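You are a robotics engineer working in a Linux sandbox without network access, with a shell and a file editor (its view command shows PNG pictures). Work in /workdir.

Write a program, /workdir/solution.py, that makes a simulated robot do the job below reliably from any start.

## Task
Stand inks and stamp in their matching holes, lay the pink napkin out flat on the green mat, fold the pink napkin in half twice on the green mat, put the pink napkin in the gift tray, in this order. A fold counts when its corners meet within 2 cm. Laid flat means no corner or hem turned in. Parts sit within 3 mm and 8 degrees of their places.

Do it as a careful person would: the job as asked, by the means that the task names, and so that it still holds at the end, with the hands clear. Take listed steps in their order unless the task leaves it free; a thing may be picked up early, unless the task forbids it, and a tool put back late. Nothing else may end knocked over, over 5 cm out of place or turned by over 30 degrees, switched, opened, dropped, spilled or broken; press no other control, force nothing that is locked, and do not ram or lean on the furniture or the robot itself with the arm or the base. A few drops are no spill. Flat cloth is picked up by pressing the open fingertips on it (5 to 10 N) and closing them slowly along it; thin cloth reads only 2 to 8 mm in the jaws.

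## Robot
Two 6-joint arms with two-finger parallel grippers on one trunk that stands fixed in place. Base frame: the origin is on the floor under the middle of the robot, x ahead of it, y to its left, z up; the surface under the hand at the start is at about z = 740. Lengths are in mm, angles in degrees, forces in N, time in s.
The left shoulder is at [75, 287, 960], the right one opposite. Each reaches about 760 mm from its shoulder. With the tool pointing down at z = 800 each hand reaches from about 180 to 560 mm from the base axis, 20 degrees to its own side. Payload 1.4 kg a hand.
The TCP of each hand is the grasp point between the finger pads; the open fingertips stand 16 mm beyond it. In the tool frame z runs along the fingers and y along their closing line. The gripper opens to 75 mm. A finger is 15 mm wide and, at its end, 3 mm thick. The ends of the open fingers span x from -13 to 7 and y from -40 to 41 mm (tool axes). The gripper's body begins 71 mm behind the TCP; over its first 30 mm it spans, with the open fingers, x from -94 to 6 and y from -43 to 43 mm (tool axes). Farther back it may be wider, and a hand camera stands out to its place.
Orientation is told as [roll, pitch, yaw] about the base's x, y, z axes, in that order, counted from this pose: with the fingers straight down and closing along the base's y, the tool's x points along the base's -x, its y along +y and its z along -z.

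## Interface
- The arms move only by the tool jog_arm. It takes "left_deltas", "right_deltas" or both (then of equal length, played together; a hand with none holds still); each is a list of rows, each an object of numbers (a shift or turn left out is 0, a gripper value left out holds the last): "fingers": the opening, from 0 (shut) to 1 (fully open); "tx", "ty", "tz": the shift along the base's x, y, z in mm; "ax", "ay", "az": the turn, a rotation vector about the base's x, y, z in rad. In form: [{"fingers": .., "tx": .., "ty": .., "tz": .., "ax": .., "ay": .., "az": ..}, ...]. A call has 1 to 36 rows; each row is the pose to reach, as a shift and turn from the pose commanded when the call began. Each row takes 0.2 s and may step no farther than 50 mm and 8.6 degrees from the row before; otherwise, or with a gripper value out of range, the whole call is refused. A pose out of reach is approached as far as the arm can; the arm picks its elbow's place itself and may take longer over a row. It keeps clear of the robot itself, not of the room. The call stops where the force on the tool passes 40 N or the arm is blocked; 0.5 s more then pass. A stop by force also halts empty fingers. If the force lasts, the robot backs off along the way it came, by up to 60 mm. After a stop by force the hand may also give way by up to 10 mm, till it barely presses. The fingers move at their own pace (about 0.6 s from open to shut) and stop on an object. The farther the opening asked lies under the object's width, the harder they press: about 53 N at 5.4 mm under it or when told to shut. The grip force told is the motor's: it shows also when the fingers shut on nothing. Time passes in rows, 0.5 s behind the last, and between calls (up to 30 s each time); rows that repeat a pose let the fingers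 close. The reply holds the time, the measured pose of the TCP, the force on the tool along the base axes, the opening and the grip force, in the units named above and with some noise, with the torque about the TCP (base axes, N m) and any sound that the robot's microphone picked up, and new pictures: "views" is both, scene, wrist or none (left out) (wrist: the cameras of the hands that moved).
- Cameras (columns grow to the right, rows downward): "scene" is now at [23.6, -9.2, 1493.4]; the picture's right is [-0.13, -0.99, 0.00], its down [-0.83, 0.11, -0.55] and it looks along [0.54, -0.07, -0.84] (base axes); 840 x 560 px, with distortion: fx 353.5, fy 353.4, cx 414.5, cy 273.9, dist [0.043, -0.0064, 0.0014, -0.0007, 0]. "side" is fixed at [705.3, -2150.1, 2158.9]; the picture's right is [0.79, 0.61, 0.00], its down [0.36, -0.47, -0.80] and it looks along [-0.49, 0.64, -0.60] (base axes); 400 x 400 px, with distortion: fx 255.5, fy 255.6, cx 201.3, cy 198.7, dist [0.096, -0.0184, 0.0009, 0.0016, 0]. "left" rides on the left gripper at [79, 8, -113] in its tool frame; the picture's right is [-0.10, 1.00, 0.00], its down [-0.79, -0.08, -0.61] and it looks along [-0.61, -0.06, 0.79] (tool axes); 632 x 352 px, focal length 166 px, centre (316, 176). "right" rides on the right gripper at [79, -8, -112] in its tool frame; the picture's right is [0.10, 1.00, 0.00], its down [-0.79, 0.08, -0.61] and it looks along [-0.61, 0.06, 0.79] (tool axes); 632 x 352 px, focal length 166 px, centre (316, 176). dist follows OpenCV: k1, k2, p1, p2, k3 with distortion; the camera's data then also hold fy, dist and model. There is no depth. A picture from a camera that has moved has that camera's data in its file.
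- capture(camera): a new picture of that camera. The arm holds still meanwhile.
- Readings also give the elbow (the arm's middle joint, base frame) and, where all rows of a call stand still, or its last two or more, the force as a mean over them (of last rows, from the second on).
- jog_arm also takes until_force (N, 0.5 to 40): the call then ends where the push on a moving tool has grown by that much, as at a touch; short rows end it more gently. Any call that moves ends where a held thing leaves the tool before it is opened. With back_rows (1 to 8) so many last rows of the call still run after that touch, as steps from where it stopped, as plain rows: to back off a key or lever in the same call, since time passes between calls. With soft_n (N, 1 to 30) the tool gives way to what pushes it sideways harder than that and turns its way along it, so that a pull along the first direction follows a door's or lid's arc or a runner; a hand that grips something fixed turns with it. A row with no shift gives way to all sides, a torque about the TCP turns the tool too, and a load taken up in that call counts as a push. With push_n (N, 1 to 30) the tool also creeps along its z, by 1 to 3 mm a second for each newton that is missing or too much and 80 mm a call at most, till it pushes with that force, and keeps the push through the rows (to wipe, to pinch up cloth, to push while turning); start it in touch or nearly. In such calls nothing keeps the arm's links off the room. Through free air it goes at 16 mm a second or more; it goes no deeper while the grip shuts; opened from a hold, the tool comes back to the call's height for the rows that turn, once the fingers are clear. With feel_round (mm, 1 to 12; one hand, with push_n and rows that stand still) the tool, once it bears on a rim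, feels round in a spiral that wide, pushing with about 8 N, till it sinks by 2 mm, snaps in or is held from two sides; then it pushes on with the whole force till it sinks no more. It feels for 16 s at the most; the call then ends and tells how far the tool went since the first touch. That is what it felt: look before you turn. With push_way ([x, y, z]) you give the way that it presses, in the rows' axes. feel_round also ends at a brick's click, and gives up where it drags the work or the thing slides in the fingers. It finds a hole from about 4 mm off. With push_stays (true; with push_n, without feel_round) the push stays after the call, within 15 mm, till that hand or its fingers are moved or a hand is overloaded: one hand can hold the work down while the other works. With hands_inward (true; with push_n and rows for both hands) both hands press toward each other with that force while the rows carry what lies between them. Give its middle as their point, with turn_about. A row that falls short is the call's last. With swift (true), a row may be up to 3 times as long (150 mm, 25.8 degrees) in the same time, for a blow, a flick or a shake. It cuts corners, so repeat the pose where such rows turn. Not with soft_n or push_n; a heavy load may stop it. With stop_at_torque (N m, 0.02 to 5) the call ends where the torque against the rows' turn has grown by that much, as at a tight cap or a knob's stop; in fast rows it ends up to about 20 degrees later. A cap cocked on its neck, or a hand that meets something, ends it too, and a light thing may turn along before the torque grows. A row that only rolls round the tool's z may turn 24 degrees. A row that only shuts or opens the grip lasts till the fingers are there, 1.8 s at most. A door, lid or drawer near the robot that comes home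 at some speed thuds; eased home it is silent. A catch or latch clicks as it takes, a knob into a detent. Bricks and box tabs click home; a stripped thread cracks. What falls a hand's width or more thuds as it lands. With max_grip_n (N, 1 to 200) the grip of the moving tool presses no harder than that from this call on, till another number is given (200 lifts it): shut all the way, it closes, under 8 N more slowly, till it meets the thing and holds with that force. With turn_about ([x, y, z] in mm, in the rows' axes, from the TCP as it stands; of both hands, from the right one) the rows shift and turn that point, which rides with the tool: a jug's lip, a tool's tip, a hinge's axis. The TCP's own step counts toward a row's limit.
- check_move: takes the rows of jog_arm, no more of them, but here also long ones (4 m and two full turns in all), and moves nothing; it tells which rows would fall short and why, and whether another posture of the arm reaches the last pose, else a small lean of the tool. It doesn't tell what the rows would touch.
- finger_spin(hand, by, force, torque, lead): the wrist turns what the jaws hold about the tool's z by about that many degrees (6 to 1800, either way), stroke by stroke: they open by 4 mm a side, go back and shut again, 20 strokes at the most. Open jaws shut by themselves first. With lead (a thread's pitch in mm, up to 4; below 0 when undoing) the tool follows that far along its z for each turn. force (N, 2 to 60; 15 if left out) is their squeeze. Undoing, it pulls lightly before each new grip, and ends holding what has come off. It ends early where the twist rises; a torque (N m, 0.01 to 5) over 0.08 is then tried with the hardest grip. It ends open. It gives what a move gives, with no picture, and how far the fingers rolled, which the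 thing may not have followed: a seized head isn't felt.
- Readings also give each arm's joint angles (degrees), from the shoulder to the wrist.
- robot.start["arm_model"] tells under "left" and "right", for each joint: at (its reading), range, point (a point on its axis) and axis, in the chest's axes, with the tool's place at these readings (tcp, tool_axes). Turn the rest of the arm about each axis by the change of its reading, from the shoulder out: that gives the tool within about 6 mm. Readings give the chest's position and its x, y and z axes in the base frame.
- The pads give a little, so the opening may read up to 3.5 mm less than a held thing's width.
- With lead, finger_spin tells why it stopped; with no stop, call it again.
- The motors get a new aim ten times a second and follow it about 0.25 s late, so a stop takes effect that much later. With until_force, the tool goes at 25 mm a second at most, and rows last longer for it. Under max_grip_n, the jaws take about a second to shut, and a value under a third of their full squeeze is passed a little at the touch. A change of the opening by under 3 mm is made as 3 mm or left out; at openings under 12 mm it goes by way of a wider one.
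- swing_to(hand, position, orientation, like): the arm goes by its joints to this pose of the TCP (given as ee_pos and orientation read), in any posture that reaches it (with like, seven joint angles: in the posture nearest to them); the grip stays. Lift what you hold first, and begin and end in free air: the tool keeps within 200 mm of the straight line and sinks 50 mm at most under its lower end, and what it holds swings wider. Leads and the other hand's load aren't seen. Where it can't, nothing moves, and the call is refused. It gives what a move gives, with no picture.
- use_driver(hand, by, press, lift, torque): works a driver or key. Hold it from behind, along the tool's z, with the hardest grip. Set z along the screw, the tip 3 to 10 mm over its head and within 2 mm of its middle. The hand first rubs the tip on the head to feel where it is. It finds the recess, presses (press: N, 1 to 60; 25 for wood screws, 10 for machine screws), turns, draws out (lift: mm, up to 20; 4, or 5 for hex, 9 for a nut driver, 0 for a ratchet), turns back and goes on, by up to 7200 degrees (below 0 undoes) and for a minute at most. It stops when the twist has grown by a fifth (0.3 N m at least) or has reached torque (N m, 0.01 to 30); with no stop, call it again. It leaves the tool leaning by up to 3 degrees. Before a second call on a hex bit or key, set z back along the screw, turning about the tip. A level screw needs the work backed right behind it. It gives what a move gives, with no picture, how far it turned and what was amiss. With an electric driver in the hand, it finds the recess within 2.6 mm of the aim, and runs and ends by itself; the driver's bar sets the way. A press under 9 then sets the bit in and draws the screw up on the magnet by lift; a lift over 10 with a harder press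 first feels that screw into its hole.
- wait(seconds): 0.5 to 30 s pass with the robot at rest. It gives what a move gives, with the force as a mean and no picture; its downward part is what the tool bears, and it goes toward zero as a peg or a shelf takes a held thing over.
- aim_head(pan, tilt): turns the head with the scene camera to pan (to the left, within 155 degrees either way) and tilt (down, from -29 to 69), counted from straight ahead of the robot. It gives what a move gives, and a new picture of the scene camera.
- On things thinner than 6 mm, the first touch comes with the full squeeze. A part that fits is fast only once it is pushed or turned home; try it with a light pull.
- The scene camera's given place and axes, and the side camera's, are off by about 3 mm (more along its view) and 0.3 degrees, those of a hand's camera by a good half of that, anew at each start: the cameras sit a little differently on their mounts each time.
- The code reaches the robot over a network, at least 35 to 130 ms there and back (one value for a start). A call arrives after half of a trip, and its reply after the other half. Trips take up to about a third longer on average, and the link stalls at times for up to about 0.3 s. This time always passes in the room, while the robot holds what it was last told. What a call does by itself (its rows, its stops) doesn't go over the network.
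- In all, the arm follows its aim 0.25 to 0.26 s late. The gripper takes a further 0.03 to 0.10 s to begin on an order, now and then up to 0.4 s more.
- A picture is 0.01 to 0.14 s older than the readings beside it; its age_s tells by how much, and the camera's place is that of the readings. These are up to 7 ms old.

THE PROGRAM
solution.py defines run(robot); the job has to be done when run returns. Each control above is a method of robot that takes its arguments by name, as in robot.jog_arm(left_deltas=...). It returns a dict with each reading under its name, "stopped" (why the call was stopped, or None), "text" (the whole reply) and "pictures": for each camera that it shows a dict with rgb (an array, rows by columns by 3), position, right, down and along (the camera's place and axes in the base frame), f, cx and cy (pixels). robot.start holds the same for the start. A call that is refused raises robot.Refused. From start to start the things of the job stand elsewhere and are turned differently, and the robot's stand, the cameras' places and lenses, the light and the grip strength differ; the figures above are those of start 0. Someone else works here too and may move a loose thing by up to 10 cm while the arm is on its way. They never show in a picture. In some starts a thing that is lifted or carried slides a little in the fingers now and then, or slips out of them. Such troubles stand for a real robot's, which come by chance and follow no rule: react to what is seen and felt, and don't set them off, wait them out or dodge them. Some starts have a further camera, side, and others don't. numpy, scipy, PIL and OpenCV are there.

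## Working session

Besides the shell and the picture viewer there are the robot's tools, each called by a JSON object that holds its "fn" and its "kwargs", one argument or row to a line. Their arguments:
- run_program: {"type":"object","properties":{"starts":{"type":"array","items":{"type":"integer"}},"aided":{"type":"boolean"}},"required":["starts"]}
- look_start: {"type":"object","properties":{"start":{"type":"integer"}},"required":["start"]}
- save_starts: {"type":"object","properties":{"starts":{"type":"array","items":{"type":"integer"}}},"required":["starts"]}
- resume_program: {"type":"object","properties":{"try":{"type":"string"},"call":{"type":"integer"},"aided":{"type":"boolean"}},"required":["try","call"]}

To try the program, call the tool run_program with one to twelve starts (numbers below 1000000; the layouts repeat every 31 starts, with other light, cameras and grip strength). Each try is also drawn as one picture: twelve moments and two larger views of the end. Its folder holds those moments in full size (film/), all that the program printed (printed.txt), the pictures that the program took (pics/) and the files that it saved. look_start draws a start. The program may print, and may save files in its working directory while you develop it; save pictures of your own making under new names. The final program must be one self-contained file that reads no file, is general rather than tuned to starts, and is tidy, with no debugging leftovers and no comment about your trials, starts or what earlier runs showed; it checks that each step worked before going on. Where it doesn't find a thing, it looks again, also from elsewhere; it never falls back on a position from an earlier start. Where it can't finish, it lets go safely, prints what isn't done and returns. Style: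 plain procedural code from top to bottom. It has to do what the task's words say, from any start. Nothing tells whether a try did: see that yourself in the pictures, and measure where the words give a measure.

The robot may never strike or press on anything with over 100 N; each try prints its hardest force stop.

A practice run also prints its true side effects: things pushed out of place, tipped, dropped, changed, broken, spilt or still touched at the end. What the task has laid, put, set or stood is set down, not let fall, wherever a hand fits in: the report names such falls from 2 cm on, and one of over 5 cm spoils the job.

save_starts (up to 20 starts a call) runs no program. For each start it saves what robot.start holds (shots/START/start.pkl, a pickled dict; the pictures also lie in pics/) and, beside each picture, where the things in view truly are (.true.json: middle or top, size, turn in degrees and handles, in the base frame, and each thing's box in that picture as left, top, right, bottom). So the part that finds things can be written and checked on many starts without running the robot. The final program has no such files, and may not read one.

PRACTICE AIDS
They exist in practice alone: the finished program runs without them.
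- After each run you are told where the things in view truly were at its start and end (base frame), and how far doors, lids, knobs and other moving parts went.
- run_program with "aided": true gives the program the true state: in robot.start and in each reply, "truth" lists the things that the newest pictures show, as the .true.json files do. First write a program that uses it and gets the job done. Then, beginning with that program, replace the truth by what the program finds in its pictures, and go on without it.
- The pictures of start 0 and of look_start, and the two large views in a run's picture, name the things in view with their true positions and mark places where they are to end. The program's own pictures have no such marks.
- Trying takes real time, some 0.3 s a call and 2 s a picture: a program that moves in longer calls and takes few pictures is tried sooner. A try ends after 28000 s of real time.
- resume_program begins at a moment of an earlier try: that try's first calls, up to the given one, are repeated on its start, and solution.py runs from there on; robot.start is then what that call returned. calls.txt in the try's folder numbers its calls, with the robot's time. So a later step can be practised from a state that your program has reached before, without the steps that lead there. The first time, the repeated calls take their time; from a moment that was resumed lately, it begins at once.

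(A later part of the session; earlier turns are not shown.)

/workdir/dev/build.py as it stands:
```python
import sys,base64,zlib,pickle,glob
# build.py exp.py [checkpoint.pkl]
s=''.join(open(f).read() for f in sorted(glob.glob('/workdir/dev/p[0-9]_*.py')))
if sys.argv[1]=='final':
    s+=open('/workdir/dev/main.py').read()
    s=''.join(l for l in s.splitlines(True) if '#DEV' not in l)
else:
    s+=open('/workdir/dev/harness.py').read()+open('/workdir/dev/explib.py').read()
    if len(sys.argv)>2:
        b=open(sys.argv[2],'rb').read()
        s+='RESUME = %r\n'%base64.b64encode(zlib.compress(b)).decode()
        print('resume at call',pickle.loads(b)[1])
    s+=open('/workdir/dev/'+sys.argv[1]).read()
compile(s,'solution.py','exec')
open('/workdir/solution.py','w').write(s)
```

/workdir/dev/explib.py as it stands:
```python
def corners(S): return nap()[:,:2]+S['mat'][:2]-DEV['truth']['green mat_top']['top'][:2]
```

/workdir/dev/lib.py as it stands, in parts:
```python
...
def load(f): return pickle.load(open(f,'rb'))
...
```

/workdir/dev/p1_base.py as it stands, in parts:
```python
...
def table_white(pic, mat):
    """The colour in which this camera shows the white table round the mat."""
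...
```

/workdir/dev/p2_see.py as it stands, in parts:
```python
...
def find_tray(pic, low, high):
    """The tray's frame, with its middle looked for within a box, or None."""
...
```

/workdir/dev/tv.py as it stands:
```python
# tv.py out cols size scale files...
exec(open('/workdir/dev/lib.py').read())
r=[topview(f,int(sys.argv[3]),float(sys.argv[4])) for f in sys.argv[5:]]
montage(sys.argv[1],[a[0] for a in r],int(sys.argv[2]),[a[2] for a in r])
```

```bash
cd /workdir && mkdir -p /tmp/x && ls runs/021_start3 runs/022_start3 runs/010_start2 | head -120
```

```text
runs/010_start2:
calls.txt
ck_flat.pkl
film
film.png
p091_head_.pkl
p096_left_.pkl
p097_right_.pkl
p099_head_.pkl
pics
printed.txt
solution.py

runs/021_start3:
calls.txt
ck_ready.pkl
film
film.png
p029_head_survey.pkl
p030_head_heap.pkl
pics
printed.txt
solution.py

runs/022_start3:
calls.txt
ck_ready.pkl
film
film.png
p029_head_survey.pkl
p030_head_heap.pkl
p042_head_kite.pkl
p058_head_kite.pkl
p072_head_kite.pkl
p089_head_kite.pkl
pics
printed.txt
solution.py
```

```bash
cd /workdir && python3 dev/build.py exp14.py && time python3 dev/mock.py runs/021_start3/ck_ready.pkl runs/021_start3/p030_head_heap.pkl runs/022_start3/p089_head_kite.pkl 2>&1 | grep -v '^ *$' | head -40
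```

```text
[30 0s r0] heap open 0.25 top 797.0 [[602, -212, 744], [616, -328, 746], [668, -441, 741], [701, -274, 741]] 
[30 0s r0] RESULT heap [116.8 116.8 124.4 170.2 238.3 100.7] edge 165 0.24592335210859523
[30 0s r0] checkpoint k0
[39 15s r1] pinch [('right', array([ 592.1, -225.9,   26.9,   12. ]))] [array([-35.3,  -6.1,   0. ])] [array([-35.3,  -6.1])] [1.5]
[41 21s r1] up run 490 open 0.25 top 797.0 [[602, -212, 744], [616, -328, 746], [668, -441, 741], [701, -274, 741]] 
[43 27s r1] kite open 0.25 top 797.0 [[602, -212, 744], [616, -328, 746], [668, -441, 741], [701, -274, 741]] 
[43 27s r1] kite [ 420.  -381.7    1.7] 340.92045152827325
[55 45s r1] pinch [('right', array([373.5, -75.1,  55.4,   3. ]))] [array([-18. ,  -9.6,   0. ])] [array([-18. ,  -9.6])] [1.5]
[57 50s r1] up run 490 open 0.25 top 797.0 [[602, -212, 744], [616, -328, 746], [668, -441, 741], [701, -274, 741]] 
[59 56s r1] kite open 0.25 top 797.0 [[602, -212, 744], [616, -328, 746], [668, -441, 741], [701, -274, 741]] 
[59 56s r1] kite [ 420.  -381.7    1.7] 340.92045152827325
[71 74s r1] pinch [('right', array([373.5, -75.1,  55.4,   3. ]))] [array([-18. ,  -9.6,   0. ])] [array([-18. ,  -9.6])] [1.5]
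[73 79s r1] up run 490 open 0.25 top 797.0 [[602, -212, 744], [616, -328, 746], [668, -441, 741], [701, -274, 741]] 
[75 85s r1] kite open 0.25 top 797.0 [[602, -212, 744], [616, -328, 746], [668, -441, 741], [701, -274, 741]] 
[75 85s r1] kite [ 420.  -381.7    1.7] 340.92045152827325
[75 85s r2] shoulder [ 431.  -110.5] 265 -61 120 18.898212878394485 18.336699867645482
[75 85s r2] shoulder [ 308.4 -112.7] 285 60 141 14.808802290397617 18.382840349971495
[75 85s r2] shoulder [ 295.2 -201.9] 200 89 156 20.693587445949326 52.12738915530399
[84 101s r2] pinch [('left', array([ 403. , -122.5,  -47.9,   15. ]))] [array([-22.9,  30.3,   0. ])] [array([-22.9,  30.3])] [1.5]
[84 101s r2] lay [655.  -81.7   3.3] 125.8965101801886
[88 107s r2] stretch 123 122 [0, 0] [1.5, 1.5]
[90 109s r2] stretch 130 128 [0, 0] [1.5, 1.5]
[92 111s r2] stretch 137 136 [0, 0] [1.5, 1.5]
[94 113s r2] stretch 144 144 [0, 0] [1.5, 1.5]
[96 115s r2] stretch 151 150 [0, 0] [1.5, 1.5]
[98 117s r2] stretch 158 156 [0, 0] [1.5, 1.5]
[100 119s r2] stretch 165 164 [0, 0] [1.5, 1.5]
[102 121s r2] stretch 172 168 [0, 0] [1.5, 1.5]
[104 123s r2] stretch 179 178 [0, 0] [1.5, 1.5]
[106 125s r2] stretch 186 184 [0, 0] [1.5, 1.5]
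[106 125s r2] up run 380 open 0.25 top 797.0 [[602, -212, 744], [616, -328, 746], [668, -441, 741], [701, -274, 741]] 
[112 138s r2] open open 0.25 top 797.0 [[602, -212, 744], [616, -328, 746], [668, -441, 741], [701, -274, 741]] 
[112 138s r2] RESULT open [116.8 116.8 124.4 170.2 238.3 100.7] edge 121 0.2942759460998681
[112 138s r2] checkpoint k1
[121 152s r2] pinch [('right', array([ 405. , -110.6,   26.9,    3. ]))] [array([-16.6, -12.1,   0. ])] [array([-16.6, -12.1])] [1.5]
[123 157s r2] up run 490 open 0.25 top 797.0 [[602, -212, 744], [616, -328, 746], [668, -441, 741], [701, -274, 741]] 
[125 163s r3] kite open 0.25 top 797.0 [[602, -212, 744], [616, -328, 746], [668, -441, 741], [701, -274, 741]] 
[125 163s r3] kite [ 420.  -381.7    1.7] 340.92045152827325
[137 181s r3] pinch [('right', array([373.5, -75.1,  55.4,   3. ]))] [array([-18. ,  -9.6,   0. ])] [array([-18. ,  -9.6])] [1.5]
[139 186s r3] up run 490 open 0.25 top 797.0 [[602, -212, 744], [616, -328, 746], [668, -441, 741], [701, -274, 741]] 
real	0m17.522s
user	0m15.435s
sys	0m2.128s
```

```bash
cd /workdir && python3 - <<'E'
import pickle,numpy as np
exec(open('dev/lib.py').read())
d,c,t=load('runs/010_start2/ck_flat.pkl')
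d2,_,_=load('runs/021_start3/ck_ready.pkl')
print(d.keys(),d2.keys())
pic=load('runs/010_start2/p099_head_.pkl')[0]
d['white']={'head':table_white(pic,d['mat'])}
d['tray']=find_tray(dict(pic,white=d['white']['head']),d['mat'][:2]+[-200,120],d['mat'][:2]+[250,500]);d['feet']={};d['heap']=[];d['placed']=[]
print(d['tray'],d['mat'])
pickle.dump((d,c,t),open('/tmp/x/ck_flat2.pkl','wb'))
E
timeout 100 python3 dev/mock.py /tmp/x/ck_flat2.pkl runs/010_start2/p099_head_.pkl 2>&1 | grep -v '^ *$' | head -24 | cut -c1-260
```

```text
dict_keys(['head error', 'mount', 'model', 'sightings', 'command', 'aim', 'mat']) dict_keys(['head error', 'mount', 'white', 'model', 'sightings', 'command', 'aim', 'mat', 'placed', 'tray', 'feet', 'heap'])
[386.4 220.9   3.7] [424.8 -99.9   0. ]
[100 0s r0] heap open 0.94 top 762.0 [[579, -14, 743], [552, -282, 743], [295, -342, 755], [267, -34, 747]] 
[100 0s r0] RESULT heap [312.6 269.4 263.9 309.3 433.9 377.8] edge 33 0.9574829979349934
[100 0s r0] checkpoint k0
[100 0s r0] spread 1.0 [ 290.  -144.9    0.1] 129.15968488614513 {'opening': 36, 'margin': 11, 'e': 14, 'taut': 6, 'mode': 'press', 'press': 4, 'out': 22, 'in': 6}
[110 16s r0] pinch [('left', array([282.9, -63.4,   4.7,   0. ])), ('right', array([ 304.3, -320.9,    4.7,    3. ]))] [array([-6.7, 17.3,  0. ]), array([-11.4,   0.3,   0. ])] [array([-6.7, 17.3]), array([-11.4,   0.3])] [1.5, 1.5]
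[112 22s r1] up run 388 open 0.94 top 762.0 [[579, -14, 743], [552, -282, 743], [295, -342, 755], [267, -34, 747]] 
[113 28s r1] spacing 117.15968488614513 113.94819677592231
[115 31s r1] spacing 139.15968488614513 140.72599228091082
[116 33s r1] ok True
[118 36s r1] spread open 0.94 top 762.0 [[579, -14, 743], [552, -282, 743], [295, -342, 755], [267, -34, 747]] 
[118 36s r1] RESULT spread [312.6 269.4 263.9 309.3 433.9 377.8] edge 33 0.9574829979349934
[118 36s r1] checkpoint k1
[118 36s r1] spread 1.0 [ 290.  -144.9    0.1] 129.15968488614513 {'opening': 36, 'margin': 11, 'e': 14, 'taut': 14, 'mode': 'press', 'press': 2, 'out': 12, 'in': 6}
[128 52s r1] pinch [('left', array([282.9, -63.4,   4.7,   0. ])), ('right', array([ 304.3, -320.9,    4.7,    3. ]))] [array([-6.7, 17.3,  0. ]), array([-11.4,   0.3,   0. ])] [array([-6.7, 17.3]), array([-11.4,   0.3])] [1.5, 1.5]
[130 58s r1] up run 388 open 0.94 top 762.0 [[579, -14, 743], [552, -282, 743], [295, -342, 755], [267, -34, 747]] 
[131 63s r1] spacing 125.15968488614513 123.86677824083863
[133 67s r1] spacing 137.15968488614513 138.1399564041894
[134 68s r1] ok True
[136 72s r1] spread open 0.94 top 762.0 [[579, -14, 743], [552, -282, 743], [295, -342, 755], [267, -34, 747]] 
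[136 72s r1] RESULT spread [312.6 269.4 263.9 309.3 433.9 377.8] edge 33 0.9574829979349934
[136 72s r1] checkpoint k2
[136 72s r1] spread 1.0 [ 290.  -144.9    0.1] 129.15968488614513 {'opening': 28, 'margin': 15, 'e': 14, 'taut': 14, 'mode': 'drop', 'press': 2, 'out': 22, 'in': 6}
[146 88s r1] pinch [('left', array([282.9, -63.4,   4.7,   0. ])), ('right', array([ 304.3, -320.9,    4.7,    3. ]))] [array([-6.7, 17.3,  0. ]), array([-11.4,   0.3,   0. ])] [array([-6.7, 17.3]), array([-11.4,   0.3])] [1.5, 1.5]
[148 94s r1] up run 388 open 0.94 top 762.0 [[579, -14, 743], [552, -282, 743], [295, -342, 755], [267, -34, 747]] 
```

{"fn": "run_program", "kwargs": {
  "starts": [0,2,4,7,10,14],
  "aided": true
}}

```text
start 0: the program ran to its end; ended at 1091 s after 602 calls; force stops 1, the hardest at 40 N; side effects: none; picture: runs/023_start0/film.png
truly, at the start (base frame, mm): gift tray middle [485.0, 254.0, 754.0], turned 125.0 degrees; blue ink bottle middle [426.0, -380.0, 769.0], turned -170.0 degrees; red ink bottle middle [383.0, -316.0, 769.0], turned 7.0 degrees; yellow ink bottle middle [519.0, -343.0, 769.0], turned 130.0 degrees; green ink bottle middle [367.0, -524.0, 769.0], turned 126.0 degrees; snowflake stamp middle [317.0, -191.0, 767.0], turned -138.0 degrees; pink napkin middle [664.0, -273.0, 758.0], its own corners [[612.0, -191.0, 744.0], [620.0, -289.0, 741.0], [736.0, -416.0, 741.0], [676.0, -217.0, 756.0]], 24% lying open; green mat top [525.0, -50.0, 742.0], turned -90.0 degrees; gift tray top [459.0, 236.0, 745.0], turned 125.0 degrees; green album page middle [446.0, -565.0, 755.0], turned -87.0 degrees; purple album page middle [532.0, -565.0, 755.0], turned -88.0 degrees; ribbed drying rest middle [535.0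, -565.0, 746.0], turned -90.0 degrees
truly, at the end (base frame, mm): gift tray middle [470.0, 264.0, 755.0], turned 128.0 degrees; blue ink bottle middle [604.0, 266.0, 773.0], turned -71.0 degrees; red ink bottle middle [580.0, 297.0, 773.0], turned 49.0 degrees; yellow ink bottle middle [556.0, 328.0, 773.0], turned 177.0 degrees; green ink bottle middle [532.0, 359.0, 773.0], turned -151.0 degrees; snowflake stamp middle [507.0, 392.0, 771.0], turned -93.0 degrees; pink napkin middle [363.0, -117.0, 752.0], its own corners [[303.0, -5.0, 741.0], [380.0, -222.0, 760.0], [302.0, -224.0, 741.0], [432.0, -16.0, 749.0]], 29% lying open; green mat top [525.0, -50.0, 742.0], turned -90.0 degrees; gift tray top [445.0, 245.0, 746.0], turned 128.0 degrees; green album page middle [446.0, -565.0, 755.0], turned -87.0 degrees
350011783644
stopped: stopped in row 14 (left hand): the arm was blocked; the commanded pose is now the measured one
[602 1091s r1419] open open 0.29 top 785.0 [[303, -5, 741], [380, -222, 760], [302, -224, 741], [432, -16, 749]] 
[602 1091s r1419] RESULT open [129.5 230.3  78.  245.3 219.  212.5]

start 2: the program ran to its end; ended at 953 s after 578 calls; force stops 0; side effects: none; picture: runs/023_start2/film.png
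truly, at the start (base frame, mm): gift tray middle [388.0, 220.0, 754.0], turned -149.0 degrees; blue ink bottle middle [219.0, -226.0, 769.0], turned 35.0 degrees; red ink bottle middle [311.0, -356.0, 769.0], turned 108.0 degrees; yellow ink bottle middle [404.0, -383.0, 769.0], turned -34.0 degrees; green ink bottle middle [259.0, -396.0, 769.0], turned 0.0 degrees; snowflake stamp middle [424.0, -454.0, 767.0], turned 18.0 degrees; pink napkin middle [561.0, -326.0, 756.0], its own corners [[530.0, -233.0, 744.0], [513.0, -313.0, 741.0], [552.0, -492.0, 741.0], [644.0, -270.0, 741.0]], 32% lying open; green mat top [425.0, -100.0, 742.0], turned -90.0 degrees; gift tray top [405.0, 194.0, 746.0], turned -149.0 degrees
truly, at the end (base frame, mm): gift tray middle [388.0, 220.0, 754.0], turned -149.0 degrees; blue ink bottle middle [219.0, -226.0, 769.0], turned 35.0 degrees; red ink bottle middle [311.0, -356.0, 769.0], turned 108.0 degrees; yellow ink bottle middle [405.0, -385.0, 769.0], turned -35.0 degrees; green ink bottle middle [259.0, -396.0, 769.0], turned 0.0 degrees; snowflake stamp middle [424.0, -454.0, 767.0], turned 18.0 degrees; pink napkin middle [417.0, -134.0, 744.0], its own corners [[247.0, -4.0, 743.0], [290.0, -288.0, 743.0], [577.0, -260.0, 743.0], [558.0, 32.0, 743.0]], 89% lying open; green mat top [425.0, -100.0, 742.0], turned -90.0 degrees; gift tray top [405.0, 194.0, 746.0], turned -149.0 degrees; green album page middle [347.0, -615.0, 755.0], turned -87.0 degrees
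 11.3]), array([-1.2, -0.1, 11.4])] [array([ 5.2, -0.9]), array([-1.8,  0.9])] [0.0, 1.8]
[573 946s r1132] ok False
[578 953s r1145] spread open 0.89 top 768.0 [[247, -4, 743], [290, -288, 743], [577, -260, 743], [558, 32, 743]] 
[578 953s r1145] RESULT spread [313.1 287.2 288.4 292.6 417.7 417.4]

start 4: the program ran to its end; ended at 1118 s after 569 calls; force stops 0; side effects: none; picture: runs/023_start4/film.png
truly, at the start (base frame, mm): gift tray middle [388.0, 236.0, 754.0], turned -106.0 degrees; blue ink bottle middle [435.0, -433.0, 769.0], turned 65.0 degrees; red ink bottle middle [354.0, -455.0, 769.0], turned -106.0 degrees; yellow ink bottle middle [290.0, -471.0, 769.0], turned -139.0 degrees; green ink bottle middle [312.0, -333.0, 769.0], turned 13.0 degrees; snowflake stamp middle [221.0, -222.0, 767.0], turned -95.0 degrees; pink napkin middle [548.0, -344.0, 757.0], its own corners [[505.0, -264.0, 743.0], [503.0, -348.0, 741.0], [618.0, -449.0, 741.0], [654.0, -279.0, 741.0]], 30% lying open; green mat top [425.0, -100.0, 742.0], turned -90.0 degrees; gift tray top [418.0, 228.0, 745.0], turned -106.0 degrees
truly, at the end (base frame, mm): gift tray middle [381.0, 242.0, 754.0], turned -105.0 degrees; blue ink bottle middle [301.0, 347.0, 773.0], turned -158.0 degrees; red ink bottle middle [290.0, 309.0, 773.0], turned -38.0 degrees; yellow ink bottle middle [290.0, -471.0, 769.0], turned -139.0 degrees; green ink bottle middle [293.0, -366.0, 769.0], turned -14.0 degrees; snowflake stamp middle [221.0, -222.0, 767.0], turned -95.0 degrees; pink napkin middle [593.0, -10.0, 747.0], its own corners [[710.0, -126.0, 746.0], [654.0, 69.0, 744.0], [421.0, 120.0, 753.0], [663.0, 74.0, 742.0]], 43% lying open; green mat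 top [425.0, -100.0, 742.0], turned -90.0 degrees; gift tray top [411.0, 234.0, 745.0], turned -105.0 degrees; green album page middle [346.0, -615.0, 755.0], turned -87.0 degrees
3 1104s r1693] up run 380 open 0.14 top 1063.0 [[329, -194, 1054], [263, -14, 1038], [208, 45, 828], [269, -7, 1029]] 
[569 1118s r1726] open open 0.43 top 770.0 [[710, -126, 746], [654, 69, 744], [421, 120, 753], [663, 74, 742]] 
[569 1118s r1726] RESULT open [205.4 202.9 238.5 246.3 379.5  10.3]

start 7: the program ran to its end; ended at 1095 s after 634 calls; force stops 2, the hardest at 40 N; side effects: none; picture: runs/023_start7/film.png
truly, at the start (base frame, mm): gift tray middle [400.0, 173.0, 755.0], turned -148.0 degrees; blue ink bottle middle [247.0, -486.0, 769.0], turned 172.0 degrees; red ink bottle middle [430.0, -325.0, 769.0], turned -28.0 degrees; yellow ink bottle middle [239.0, -354.0, 769.0], turned -112.0 degrees; green ink bottle middle [340.0, -326.0, 769.0], turned -33.0 degrees; snowflake stamp middle [443.0, -449.0, 767.0], turned -119.0 degrees; pink napkin middle [564.0, -265.0, 757.0], its own corners [[543.0, -188.0, 743.0], [534.0, -283.0, 741.0], [627.0, -395.0, 741.0], [656.0, -207.0, 742.0]], 28% lying open; green mat top [425.0, -50.0, 742.0], turned -90.0 degrees; gift tray top [417.0, 147.0, 746.0], turned -148.0 degrees; green album page middle [346.0, -565.0, 755.0], turned -87.0 degrees; purple album page middle [432.0, -565.0, 755.0], turned -88.0 degrees; ribbed drying rest middle [435.0, -565.0, 746.0], turned -90.0 degrees; red album page middle [518.0, -565.0, 755.0], turned -91.0 degrees
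truly, at the end (base frame, mm): gift tray middle [400.0, 173.0, 755.0], turned -148.0 degrees; blue ink bottle middle [273.0, -352.0, 769.0], turned -21.0 degrees; red ink bottle middle [430.0, -330.0, 769.0], turned -33.0 degrees; yellow ink bottle middle [238.0, -354.0, 769.0], turned -112.0 degrees; green ink bottle middle [327.0, -363.0, 769.0], turned -66.0 degrees; snowflake stamp middle [443.0, -449.0, 767.0], turned -119.0 degrees; pink napkin middle [511.0, -150.0, 745.0], its own corners [[395.0, -333.0, 750.0], [689.0, -253.0, 750.0], [625.0, 20.0, 754.0], [343.0, -38.0, 743.0]], 91% lying open; green mat top [425.0, -50.0, 742.0], turned -90.0 degrees; gift tray top [417.0, 147.0, 746.0], turned -148.0 degrees; green album page middle [346.0, -565.0, 755.0], turned -87.0 degrees; purple album page middle [432.0, -565.0, 755.0], turned -88.0 degrees
8]), array([-5.7,  0.4, 12.9])] [array([-0.7, -3.6]), array([-4.5, -0.9])] [1.7, 0.0]
[629 1087s r1753] ok False
[634 1095s r1764] spread open 0.91 top 760.0 [[395, -333, 750], [689, -253, 750], [625, 20, 754], [343, -38, 743]] 
[634 1095s r1764] RESULT spread [299.5 304.7 280.4 287.9 421.3 407.4]

start 10: the program ran to its end; ended at 1377 s after 769 calls; force stops 1, the hardest at 40 N; side effects: kit napkin on the floor; picture: runs/023_start10/film.png
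truly, at the start (base frame, mm): gift tray middle [503.0, 238.0, 754.0], turned 70.0 degrees; blue ink bottle middle [419.0, -313.0, 769.0], turned -172.0 degrees; red ink bottle middle [466.0, -386.0, 769.0], turned -72.0 degrees; yellow ink bottle middle [271.0, -216.0, 769.0], turned -107.0 degrees; green ink bottle middle [337.0, -344.0, 769.0], turned -88.0 degrees; snowflake stamp middle [257.0, -357.0, 767.0], turned -125.0 degrees; pink napkin middle [623.0, -256.0, 760.0], its own corners [[582.0, -176.0, 743.0], [571.0, -261.0, 741.0], [676.0, -394.0, 741.0], [639.0, -193.0, 749.0]], 28% lying open; green mat top [475.0, -50.0, 742.0], turned -90.0 degrees; gift tray top [474.0, 248.0, 745.0], turned 70.0 degrees; green album page middle [396.0, -565.0, 755.0], turned -87.0 degrees; white album page middle [396.0, -703.0, 755.0], turned -89.0 degrees; purple album page middle [482.0, -565.0, 755.0], turned -88.0 degrees; ribbed drying rest middle [485.0, -565.0, 746.0], turned -90.0 degrees; album front cover middle [486.0, -703.0, 756.0], turned -92.0 degrees; ribbed drying rest middle [485.0, -703.0, 746.0], turned -90.0 degrees; red album page middle [568.0, -565.0, 755.0], turned -91.0 degrees
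truly, at the end (base frame, mm): gift tray middle [479.0, 233.0, 754.0], turned 72.0 degrees; blue ink bottle middle [556.0, 124.0, 775.0], turned -94.0 degrees; red ink bottle middle [568.0, 161.0, 775.0], turned 21.0 degrees; yellow ink bottle middle [580.0, 198.0, 775.0], turned 16.0 degrees; green ink bottle middle [591.0, 236.0, 774.0], turned 54.0 degrees; snowflake stamp middle [604.0, 275.0, 772.0], turned -16.0 degrees; pink napkin middle [176.0, 309.0, 7.0], its own corners [[357.0, 381.0, 1.0], [94.0, 421.0, 5.0], [-5.0, 303.0, 23.0], [244.0, 236.0, 3.0]], 62% lying open; green mat top [475.0, -50.0, 742.0], turned -90.0 degrees; gift tray top [449.0, 242.0, 745.0], turned 72.0 degrees; green album page middle [396.0, -565.0, 755.0], turned -87.0 degrees
line 1471, in run
    line=look_at_napkin(S);cost,a,b=best_edge(line);say('RESULT',S['tag'],flat_errors(S),'edge',round(min(cost,999)),area(line)/312**2)
  File "solution.py", line 1131, in look_at_napkin
    raise Trouble('the napkin is not in view')
<run_path>.Trouble: the napkin is not in view

start 14: the program ran to its end; ended at 1037 s after 575 calls; force stops 0; side effects: none; picture: runs/023_start14/film.png
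truly, at the start (base frame, mm): gift tray middle [413.0, 344.0, 754.0], turned 170.0 degrees; blue ink bottle middle [276.0, -484.0, 769.0], turned 154.0 degrees; red ink bottle middle [274.0, -245.0, 769.0], turned -97.0 degrees; yellow ink bottle middle [409.0, -284.0, 769.0], turned -40.0 degrees; green ink bottle middle [354.0, -275.0, 769.0], turned -129.0 degrees; snowflake stamp middle [269.0, -364.0, 767.0], turned 159.0 degrees; pink napkin middle [520.0, -192.0, 761.0], its own corners [[495.0, -108.0, 743.0], [473.0, -192.0, 743.0], [552.0, -338.0, 741.0], [555.0, -131.0, 768.0]], 22% lying open; green mat top [425.0, 0.0, 742.0], turned -90.0 degrees; gift tray top [408.0, 314.0, 745.0], turned 170.0 degrees
truly, at the end (base frame, mm): gift tray middle [398.0, 337.0, 754.0], turned 175.0 degrees; blue ink bottle middle [488.0, 435.0, 773.0], turned -37.0 degrees; red ink bottle middle [449.0, 439.0, 773.0], turned -1.0 degrees; yellow ink bottle middle [410.0, 443.0, 773.0], turned 68.0 degrees; green ink bottle middle [371.0, 446.0, 773.0], turned -21.0 degrees; snowflake stamp middle [330.0, 450.0, 771.0], turned -56.0 degrees; pink napkin middle [467.0, 16.0, 744.0], its own corners [[609.0, -139.0, 743.0], [609.0, 153.0, 752.0], [329.0, 184.0, 743.0], [303.0, -122.0, 749.0]], 93% lying open; green mat top [425.0, 0.0, 742.0], turned -90.0 degrees; gift tray top [395.0, 306.0, 745.0], turned 175.0 degrees; green album page middle [346.0, -515.0, 755.0], turned -87.0 degrees; purple album page middle [432.0, -515.0, 755.0], turned -88.0 degrees; ribbed drying rest middle [435.0, -515.0, 746.0], turned -90.0 degrees
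5], [222, -94, 756]] 
[570 1029s r1370] spacing 116.62143603401789 114.84296574678788
[573 1033s r1379] ok True
[575 1037s r1382] spread open 0.93 top 759.0 [[609, -139, 743], [609, 153, 752], [329, 184, 743], [303, -122, 749]] 
[575 1037s r1382] RESULT spread [306.5 292.  281.7 307.1 427.5 411.4]
```

```bash
cd /workdir && for s in 0 2 4 7 10 14; do echo "=== $s"; grep -E "RESULT|Trouble|Error|stopped|spread -?1|ok (True|False)" runs/023_start$s/printed.txt | cut -c1-230; done
```

```text
=== 0
[329 468s r337] RESULT heap [ 69.1  98.3 172.  207.8 256.9  91.2] edge 155 0.25117732727645886
[396 615s r636] RESULT open [283.2 298.9 314.7 286.  433.8 401.3] edge 12 0.9479608094733516
[396 615s r637] spread 1.0 [355.  -76.2   0. ] 127.58600592018756 {'opening': 36, 'margin': 11, 'e': 14, 'taut': 6, 'mode': 'press', 'press': 2, 'out': 22, 'in': 6}
[406 632s r654] ok False
[411 640s r661] RESULT spread [284.3 302.2 297.6 286.9 430.3 396.8] edge 40 0.9453101678631141
[411 640s r662] spread 1.0 [350.  -76.2   0. ] 119.40931735253828 {'opening': 36, 'margin': 11, 'e': 9, 'taut': 14, 'mode': 'drop', 'press': 2, 'out': 22, 'in': 6}
stopped: stopped in row 6 (left hand): the held thing left the tool; the commanded pose is now the measured one
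[423 677s r718] ok False
[428 684s r725] RESULT spread [286.  307.5 289.8 287.7 430.4 396.9] edge 72 0.9542326405009888
[428 684s r725] spread 1.0 [350.  -76.2   0. ] 113.8380743253493 {'opening': 36, 'margin': 15, 'e': 9, 'taut': 14, 'mode': 'press', 'press': 4, 'out': 12, 'in': 6}
stopped: stopped in row 6 (right hand): the held thing left the tool; the commanded pose is now the measured one
[446 734s r820] ok True
[448 737s r823] RESULT spread [302.  308.  311.  300.2 434.9 428.5] edge 19 0.9921877602563792
[448 737s r824] spread 1.0 [350.  -76.2   0. ] 124.67277935233994 {'opening': 36, 'margin': 11, 'e': 9, 'taut': 6, 'mode': 'press', 'press': 4, 'out': 22, 'in': 6}
[464 776s r898] ok True
[466 779s r902] RESULT spread [302.  276.  286.4 301.1 432.1 390.3] edge 45 0.9249052070082696
[466 779s r902] spread 1.0 [355.  -76.2   0. ] 108.65023365935318 {'opening': 36, 'margin': 15, 'e': 14, 'taut': 6, 'mode': 'press', 'press': 2, 'out': 12, 'in': 6}
[482 818s r971] ok True
[484 821s r975] RESULT spread [306.6 277.  289.1 293.5 425.3 398.7] edge 56 0.9452719819865444
[484 821s r975] spread -1.0 [640.  -76.2   3.1] 127.90939053943352 {'opening': 36, 'margin': 11, 'e': 14, 'taut': 14, 'mode': 'press', 'press': 2, 'out': 22, 'in': 6}
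[500 865s r1051] ok True
[502 869s r1055] RESULT spread [310.  303.2 302.  302.  437.7 422.8] edge 21 0.9978492296577992
[502 869s r1055] spread -1.0 [640.  -76.2   3.1] 126.92376252762253 {'opening': 28, 'margin': 15, 'e': 14, 'taut': 14, 'mode': 'press', 'press': 4, 'out': 22, 'in': 6}
stopped: stopped in row 6 (left hand): the held thing left the tool; the commanded pose is now the measured one
[512 894s r1093] ok False
[517 902s r1101] RESULT spread [302.  293.3 302.1 302.3 436.4 411.5] edge 38 0.9798151865123883
[517 902s r1101] spread -1.0 [645.  -76.2   3.1] 123.6889989159343 {'opening': 36, 'margin': 11, 'e': 9, 'taut': 14, 'mode': 'press', 'press': 2, 'out': 12, 'in': 6}
[527 929s r1138] ok False
[532 937s r1150] RESULT spread [283.1 301.  302.  299.8 432.  406. ] edge 86 0.9604054444810165
stopped: stopped in row 6 (right hand): the held thing left the tool; the commanded pose is now the measured one
stopped: stopped in row 10 (left hand): the held thing left the tool; the commanded pose is now the measured one
[559 1000s r1222] RESULT open [287.3 300.  263.5 178.4 355.6 363.1] edge 81 0.7334281037898196
stopped: stopped in row 19 (right hand): the force on the tool passed its limit at 40 N (the readings are from after the stop); the commanded pose is now the measured one
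[574 1032s r1277] RESULT open [115.5 114.1 180.  184.9  92.  191.6] edge 282 0.30194436019889526
stopped: stopped in row 2 (right hand): the arm was blocked; the commanded pose is now the measured one
stopped: stopped in row 14 (left hand): the arm was blocked; the commanded pose is now the measured one
[602 1091s r1419] RESULT open [129.5 230.3  78.  245.3 219.  212.5]
=== 2
[342 484s r327] RESULT heap [119.9  81.8 183.2 240.3 259.9 137.9] edge 151 0.31620734159610214
[353 502s r350] RESULT open [119.5  80.8 177.1 241.5 254.2 137.9] edge 152 0.32735595237231846
[397 579s r521] RESULT open [191.5 291.1 272.9 307.5 431.7  99.6] edge 60 0.5515086987556345
[397 579s r521] spread 1.0 [ 290.  -139.7    0.1] 113.97388900239868 {'opening': 28, 'margin': 15, 'e': 14, 'taut': 14, 'mode': 'drop', 'press': 2, 'out': 22, 'in': 6}
[413 613s r575] ok True
[415 616s r578] RESULT spread [312.3 289.5 293.  314.6 436.8 417.6] edge 16 0.9513412724948925
[415 616s r578] spread -1.0 [ 590.  -129.7    3.1] 127.9006971684592 {'opening': 36, 'margin': 11, 'e': 14, 'taut': 6, 'mode': 'press', 'press': 4, 'out': 22, 'in': 6}
stopped: stopped in row 6 (left hand): the held thing left the tool; the commanded pose is now the measured one
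stopped: stopped in row 4 (right hand): the held thing left the tool; the commanded pose is now the measured one
[432 657s r659] ok True
[434 660s r663] RESULT spread [307.5 306.9 303.3 310.6 438.4 430.2] edge 20 0.9765651424476197
[434 660s r663] spread 1.0 [ 290.  -139.7    0.1] 119.83251664003586 {'opening': 36, 'margin': 15, 'e': 14, 'taut': 6, 'mode': 'press', 'press': 4, 'out': 12, 'in': 6}
[450 698s r732] ok True
[452 701s r735] RESULT spread [308.1 291.5 288.  315.6 435.7 414.2] edge 17 0.9437726085496492
[452 701s r735] spread -1.0 [ 590.  -129.7    3.1] 131.6898337098224 {'opening': 28, 'margin': 11, 'e': 14, 'taut': 14, 'mode': 'press', 'press': 4, 'out': 22, 'in': 6}
[462 721s r762] ok False
[467 728s r771] RESULT spread [307.4 294.6 295.  305.6 436.3 413.6] edge 46 0.9497946173122169
[467 728s r771] spread 1.0 [ 285.  -144.7    0.1] 121.20645328890171 {'opening': 28, 'margin': 11, 'e': 9, 'taut': 14, 'mode': 'press', 'press': 4, 'out': 12, 'in': 6}
[483 762s r838] ok True
[485 765s r842] RESULT spread [313.2 311.2 276.3 309.  431.5 423.3] edge 43 0.9329360349994726
[485 765s r842] spread 1.0 [ 285.  -144.7    0.1] 127.28679698239657 {'opening': 36, 'margin': 11, 'e': 9, 'taut': 6, 'mode': 'drop', 'press': 4, 'out': 22, 'in': 6}
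stopped: stopped in row 2 (right hand): the held thing left the tool; the commanded pose is now the measured one
stopped: stopped in row 2 (left hand): the held thing left the tool; the commanded pose is now the measured one
stopped: stopped in row 2 (right hand): the held thing left the tool; the commanded pose is now the measured one
[505 803s r887] ok True
[507 806s r891] RESULT spread [313.3 296.1 282.  309.  427.2 421. ] edge 63 0.9276731410003577
[507 806s r891] spread 1.0 [ 290.  -139.7    0.1] 116.04476650836162 {'opening': 36, 'margin': 11, 'e': 14, 'taut': 6, 'mode': 'press', 'press': 2, 'out': 22, 'in': 6}
stopped: stopped in row 3 (right hand): the held thing left the tool; the commanded pose is now the measured one
[525 842s r954] ok True
[527 845s r957] RESULT spread [310.4 293.2 298.7 289.3 414.6 427.9] edge 37 0.908837244130837
[527 845s r958] spread 1.0 [ 290.  -139.7    0.1] 116.34841669019737 {'opening': 36, 'margin': 11, 'e': 14, 'taut': 6, 'mode': 'press', 'press': 4, 'out': 22, 'in': 6}
[543 879s r1013] ok True
[545 882s r1016] RESULT spread [295.  307.5 306.7 253.6 413.  407.8] edge 54 0.9205905893677517
[545 882s r1016] spread 1.0 [ 285.  -144.7    0.1] 125.4916288289693 {'opening': 28, 'margin': 15, 'e': 9, 'taut': 6, 'mode': 'press', 'press': 2, 'out': 12, 'in': 6}
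[561 920s r1087] ok True
[563 923s r1090] RESULT spread [311.9 302.4 292.3 296.5 426.9 423.7] edge 31 0.9347067514228379
[563 923s r1090] spread 1.0 [ 285.  -144.7    0.1] 120.36632055178478 {'opening': 36, 'margin': 15, 'e': 9, 'taut': 14, 'mode': 'press', 'press': 2, 'out': 12, 'in': 6}
stopped: stopped in row 5 (left hand): the held thing left the tool; the commanded pose is now the measured one
[573 946s r1132] ok False
[578 953s r1145] RESULT spread [313.1 287.2 288.4 292.6 417.7 417.4]
=== 4
[240 399s r285] RESULT heap [149.8  84.  153.1 173.8 216.8 166. ] edge 139 0.2852350278840591
[278 476s r434] RESULT open [280.2 298.6 102.7 249.3 254.  351.5] edge 71 0.6780856604012339
[278 476s r435] spread 1.0 [300.  -75.3   0. ] 124.07328396359618 {'opening': 36, 'margin': 15, 'e': 9, 'taut': 6, 'mode': 'press', 'press': 2, 'out': 22, 'in': 6}
[288 496s r462] ok False
[290 500s r465] RESULT spread [275.7 285.5 101.3 247.5 246.9 347.5] edge 75 0.6668418487946797
[290 500s r466] spread 1.0 [300.  -75.3   0. ] 120.37479861639555 {'opening': 36, 'margin': 11, 'e': 14, 'taut': 14, 'mode': 'press', 'press': 2, 'out': 12, 'in': 6}
[306 534s r523] ok True
[308 537s r526] RESULT spread [294.6 291.8 294.2 312.8 422.9 420.9] edge 15 0.9794771635905688
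[308 537s r526] spread -1.0 [590.  -75.3   3.1] 127.37979168193301 {'opening': 36, 'margin': 11, 'e': 14, 'taut': 14, 'mode': 'press', 'press': 2, 'out': 12, 'in': 6}
stopped: stopped in row 5 (left hand): the held thing left the tool; the commanded pose is now the measured one
[320 572s r568] ok False
[325 580s r576] RESULT spread [301.9 290.2 294.4 297.6 421.3 415.9] edge 45 0.9770359715001978
[325 580s r576] spread 1.0 [300.  -75.3   0. ] 126.75392083488248 {'opening': 28, 'margin': 11, 'e': 14, 'taut': 6, 'mode': 'press', 'press': 2, 'out': 22, 'in': 6}
stopped: stopped in row 3 (right hand): the held thing left the tool; the commanded pose is now the measured one
stopped: stopped in row 5 (left hand): the held thing left the tool; the commanded pose is now the measured one
[338 625s r647] ok False
[343 632s r654] RESULT spread [303.3 289.8 294.  299.3 425.5 413.2] edge 64 0.9785323699096639
[343 632s r654] spread 1.0 [300.  -75.3   0. ] 120.7230919206448 {'opening': 28, 'margin': 11, 'e': 14, 'taut': 6, 'mode': 'press', 'press': 4, 'out': 22, 'in': 6}
stopped: stopped in row 5 (left hand): the held thing left the tool; the commanded pose is now the measured one
stopped: stopped in row 7 (left hand): the held thing left the tool; the commanded pose is now the measured one
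[356 662s r695] ok False
[361 671s r708] RESULT spread [189.6 204.6 259.8 302.1 339.3 327.3] edge 54 0.6297511393322619
[361 671s r708] spread -1.0 [590.  -75.3   3.1] 120.35189387753687 {'opening': 28, 'margin': 15, 'e': 14, 'taut': 6, 'mode': 'drop', 'press': 4, 'out': 12, 'in': 6}
stopped: stopped in row 7 (left hand): the held thing left the tool; the commanded pose is now the measured one
[371 696s r737] ok False
[376 704s r748] RESULT spread [173.2 204.6 261.  294.2 338.7 311.2] edge 213 0.6264002607054762
[412 777s r919] RESULT open [261.  220.8 248.6  97.7 356.9 168.8] edge 52 0.610096825268897
[412 777s r919] spread -1.0 [595.  -75.3   3.1] 129.41650839132086 {'opening': 36, 'margin': 11, 'e': 9, 'taut': 14, 'mode': 'press', 'press': 2, 'out': 22, 'in': 6}
[428 820s r1020] ok True
[430 824s r1023] RESULT spread [273.6 200.7 204.   21.2 294.7 187.3] edge 137 0.5869730065457378
[466 900s r1190] RESULT open [207.6 225.1 285.1  61.7 237.5 306.2] edge 129 0.5896547458967255
[517 1000s r1421] RESULT open [111.4 114.1 282.8 283.1 388.5   5.8] edge 140 0.29427823415268817
stopped: stopped in row 4 (left hand): the held thing left the tool; the commanded pose is now the measured one
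[569 1118s r1726] RESULT open [205.4 202.9 238.5 246.3 379.5  10.3]
=== 7
[342 461s r322] RESULT heap [114.6  95.4 145.6 190.2 223.4 143.7] edge 185 0.2738394297891123
stopped: stopped in row 10 (left hand): the force on the tool passed its limit at 40 N (the readings are from after the stop); the commanded pose is now the measured one
stopped: stopped in row 8 (left hand): the force on the tool passed its limit at 40 N (the readings are from after the stop); the commanded pose is now the measured one
[376 528s r606] RESULT open [218.7 236.  310.3 264.4 376.6 345.1] edge 28 0.7858193620462144
[376 528s r606] spread 1.0 [ 295.  -173.5    0. ] 133.46288351963454 {'opening': 28, 'margin': 11, 'e': 9, 'taut': 6, 'mode': 'press', 'press': 4, 'out': 12, 'in': 6}
[385 546s r624] ok False
[390 553s r631] RESULT spread [221.  245.7 297.6 264.4 380.2 342.4] edge 33 0.7741661332655825
[390 553s r632] spread 1.0 [ 300.  -173.5    0. ] 121.07757086690374 {'opening': 28, 'margin': 15, 'e': 14, 'taut': 6, 'mode': 'drop', 'press': 4, 'out': 12, 'in': 6}
[406 591s r700] ok True
[408 594s r704] RESULT spread [259.9 309.3 276.2 267.4 431.9 349.5] edge 107 0.9507770062785637
[444 667s r863] RESULT open [296.4 257.9 185.1  35.7 329.  154.7] edge 89 0.45188773684247635
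stopped: stopped in row 5 (right hand): the held thing left the tool; the commanded pose is now the measured one
[456 699s r921] RESULT open [302.8 262.6 168.7  34.2 335.1 141.1] edge 166 0.5194632729706276
stopped: stopped in row 3 (right hand): the held thing left the tool; the commanded pose is now the measured one
stopped: stopped in row 4 (right hand): the held thing left the tool; the commanded pose is now the measured one
[506 803s r1190] RESULT open [214.8 191.   84.   85.8 208.1 163.8] edge 153 0.40417182669434437
stopped: stopped in row 5 (left hand): the held thing left the tool; the commanded pose is now the measured one
[533 857s r1289] RESULT open [250.4 146.5 134.9 262.2  21.3 396.6] edge 102 0.5103021071377366
[569 933s r1470] RESULT open [303.1 238.1 277.  187.1 338.2 377.2] edge 44 0.7171401989841599
[569 933s r1470] spread 1.0 [ 295.  -173.5    0. ] 125.621418143242 {'opening': 28, 'margin': 11, 'e': 9, 'taut': 14, 'mode': 'press', 'press': 4, 'out': 22, 'in': 6}
stopped: stopped in row 6 (right hand): the held thing left the tool; the commanded pose is now the measured one
[581 980s r1571] ok False
[583 983s r1576] RESULT spread [303.5 234.4 278.6 187.2 339.6 375.8] edge 43 0.7138909008812703
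[583 983s r1576] spread 1.0 [ 300.  -173.5    0. ] 115.48006731363986 {'opening': 36, 'margin': 15, 'e': 14, 'taut': 6, 'mode': 'press', 'press': 2, 'out': 22, 'in': 6}
[599 1018s r1642] ok True
[601 1021s r1645] RESULT spread [286.6 297.8 300.9 289.6 416.  414.6] edge 59 0.9583614696490829
[601 1021s r1645] spread -1.0 [ 640.  -123.5    3.4] 119.85451248167307 {'opening': 36, 'margin': 15, 'e': 14, 'taut': 6, 'mode': 'press', 'press': 4, 'out': 22, 'in': 6}
[617 1062s r1725] ok True
[619 1067s r1729] RESULT spread [297.1 302.1 306.1 288.9 427.1 417.2] edge 34 0.9764391252927654
[619 1067s r1729] spread -1.0 [ 645.  -118.5    3.4] 123.13758272717143 {'opening': 36, 'margin': 11, 'e': 9, 'taut': 6, 'mode': 'drop', 'press': 2, 'out': 22, 'in': 6}
[629 1087s r1753] ok False
[634 1095s r1764] RESULT spread [299.5 304.7 280.4 287.9 421.3 407.4]
=== 10
[346 485s r353] RESULT heap [ 59.5  85.7 169.5 204.4 237.4  96.2] edge 151 0.3058815554158329
stopped: stopped in row 6 (right hand): the held thing left the tool; the commanded pose is now the measured one
[376 570s r522] RESULT open [186.7  42.7 188.  232.3 210.4 213.8] edge 211 0.4192624094506035
stopped: stopped in row 6 (right hand): the held thing left the tool; the commanded pose is now the measured one
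[436 682s r725] RESULT open [184.5 195.2 252.8 260.4 107.2 337.9] edge 143 0.5581941507818556
[507 828s r1075] RESULT open [115.6 121.5 189.  220.4 297.8  38.5] edge 128 0.3507001019734576
[579 986s r1506] RESULT open [254.8 197.4 225.7 248.  403.9  89. ] edge 159 0.38737818851275335
stopped: stopped in row 6 (right hand): the held thing left the tool; the commanded pose is now the measured one
[592 1016s r1568] RESULT open [244.3 195.7 226.7 263.  401.2  89.2] edge 139 0.3805873545445382
[648 1131s r1837] RESULT open [116.  219.9 266.1 287.5 236.4 335.6] edge 69 0.7267122349642867
[648 1131s r1837] spread 1.0 [315.  -89.2   0. ] 125.98839163942549 {'opening': 28, 'margin': 11, 'e': 14, 'taut': 6, 'mode': 'press', 'press': 4, 'out': 22, 'in': 6}
[664 1169s r1899] ok True
[666 1172s r1901] RESULT spread [288.8 261.9 261.1 282.3 428.5 338.7] edge 98 0.9318887172703546
stopped: stopped in row 6 (left hand): the held thing left the tool; the commanded pose is now the measured one
[710 1258s r2074] RESULT open [ 40.3  26.2  85.6  70.2 103.4  39.4] edge 145 0.21293134659294458
stopped: stopped in row 4 (right hand): the held thing left the tool; the commanded pose is now the measured one
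[726 1289s r2144] RESULT open [48.7 46.6 57.  55.4 89.9 51.6] edge 183 0.2418914946801537
stopped: stopped in row 12 (right hand): the held thing left the tool; the commanded pose is now the measured one
[738 1319s r2204] RESULT open [52.2 37.3 68.1 55.5 86.7 62.2] edge 123 0.18966785804088807
stopped: stopped in row 3 (right hand): the held thing left the tool; the commanded pose is now the measured one
stopped: stopped in row 5 (right hand): the held thing left the tool; the commanded pose is now the measured one
stopped: stopped in row 4 (right hand): the force on the tool passed its limit at 40 N (the readings are from after the stop); the commanded pose is now the measured one
    line=look_at_napkin(S);cost,a,b=best_edge(line);say('RESULT',S['tag'],flat_errors(S),'edge',round(min(cost,999)),area(line)/312**2)
    raise Trouble('the napkin is not in view')
<run_path>.Trouble: the napkin is not in view
=== 14
[302 436s r315] RESULT heap [ 64.3  86.8 166.  207.  237.  102.2] edge 210 0.23816448486077582
[329 489s r412] RESULT open [189.1  81.6 208.8  83.4 266.7 125.8] edge 171 0.3551294946695345
[385 594s r629] RESULT open [278.7 255.4 119.5 302.8 370.8 216.4] edge 27 0.7121853313943057
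[385 594s r629] spread 1.0 [265.  -13.4   0. ] 123.39100481516432 {'opening': 28, 'margin': 15, 'e': 9, 'taut': 6, 'mode': 'press', 'press': 2, 'out': 22, 'in': 6}
[403 629s r695] ok True
[408 636s r705] RESULT spread [298.5 307.  313.1 281.3 432.1 415.8] edge 14 0.9706301432548257
[408 636s r705] spread -1.0 [600.    6.6   3.1] 129.27942411684336 {'opening': 28, 'margin': 11, 'e': 9, 'taut': 6, 'mode': 'press', 'press': 4, 'out': 22, 'in': 6}
[424 676s r778] ok True
[426 680s r782] RESULT spread [303.  311.1 302.  309.1 439.1 427.2] edge 15 0.981702290487219
[426 680s r783] spread 1.0 [265.  -13.4   0. ] 125.09409784761789 {'opening': 28, 'margin': 15, 'e': 14, 'taut': 14, 'mode': 'drop', 'press': 4, 'out': 12, 'in': 6}
[441 715s r848] ok True
[443 718s r852] RESULT spread [306.  311.1 310.  291.  436.4 424.7] edge 20 0.9969906217529311
[443 718s r852] spread -1.0 [600.    6.6   3.1] 128.06411304882005 {'opening': 28, 'margin': 15, 'e': 9, 'taut': 14, 'mode': 'drop', 'press': 4, 'out': 22, 'in': 6}
[459 756s r917] ok True
[461 760s r921] RESULT spread [302.1 301.  310.1 304.3 431.6 429.3] edge 25 0.9860029424226086
[461 760s r921] spread -1.0 [595.    6.6   3.1] 123.32186503044915 {'opening': 36, 'margin': 11, 'e': 14, 'taut': 14, 'mode': 'drop', 'press': 2, 'out': 12, 'in': 6}
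stopped: stopped in row 4 (left hand): the held thing left the tool; the commanded pose is now the measured one
[479 806s r1004] ok True
[481 810s r1008] RESULT spread [305.  290.  305.2 304.  431.4 420. ] edge 26 0.9574394092069443
[481 810s r1008] spread 1.0 [265.  -13.4   0. ] 125.67940334498891 {'opening': 36, 'margin': 11, 'e': 14, 'taut': 6, 'mode': 'drop', 'press': 4, 'out': 22, 'in': 6}
[497 846s r1071] ok True
[499 850s r1074] RESULT spread [299.4 309.3 310.  280.  427.9 419.2] edge 28 0.9579566006215897
[499 850s r1075] spread -1.0 [595.    6.6   3.1] 120.2679289880116 {'opening': 36, 'margin': 15, 'e': 14, 'taut': 14, 'mode': 'press', 'press': 2, 'out': 22, 'in': 6}
[515 884s r1140] ok True
[517 888s r1144] RESULT spread [308.2 310.6 304.5 303.4 436.2 431.3] edge 23 0.9840297108354347
[517 888s r1144] spread -1.0 [600.    6.6   3.1] 121.11419361934581 {'opening': 36, 'margin': 15, 'e': 9, 'taut': 6, 'mode': 'press', 'press': 4, 'out': 22, 'in': 6}
stopped: stopped in row 6 (left hand): the held thing left the tool; the commanded pose is now the measured one
[535 935s r1219] ok True
[537 938s r1222] RESULT spread [289.  304.2 301.  303.9 432.9 414.2] edge 33 0.9351219225870829
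[537 938s r1223] spread -1.0 [595.    6.6   3.1] 121.02676025778358 {'opening': 36, 'margin': 15, 'e': 14, 'taut': 6, 'mode': 'press', 'press': 2, 'out': 22, 'in': 6}
[553 974s r1280] ok True
[555 978s r1283] RESULT spread [307.1 303.1 296.1 303.  433.5 421.4] edge 22 0.9672441641112469
[555 978s r1284] spread -1.0 [595.    6.6   3.1] 124.62143603401789 {'opening': 28, 'margin': 15, 'e': 14, 'taut': 6, 'mode': 'drop', 'press': 2, 'out': 22, 'in': 6}
stopped: stopped in row 6 (left hand): the held thing left the tool; the commanded pose is now the measured one
[573 1033s r1379] ok True
[575 1037s r1382] RESULT spread [306.5 292.  281.7 307.1 427.5 411.4]
```

```bash
cd /workdir && ls runs/023_start14/*spread*.pkl | head -20; python3 dev/tv.py /tmp/a.png 4 400 1.05 runs/023_start14/*spread*.pkl runs/023_start0/p448* runs/023_start0/p502* && python3 dev/tv.py /tmp/b.png 4 400 1.05 runs/023_start2/*spread*.pkl runs/023_start4/p308* runs/023_start0/p466*
```

```text
runs/023_start14/p408_head_spread.pkl
runs/023_start14/p426_head_spread.pkl
runs/023_start14/p443_head_spread.pkl
runs/023_start14/p461_head_spread.pkl
runs/023_start14/p481_head_spread.pkl
runs/023_start14/p499_head_spread.pkl
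runs/023_start14/p517_head_spread.pkl
runs/023_start14/p537_head_spread.pkl
runs/023_start14/p555_head_spread.pkl
runs/023_start14/p575_head_spread.pkl
```

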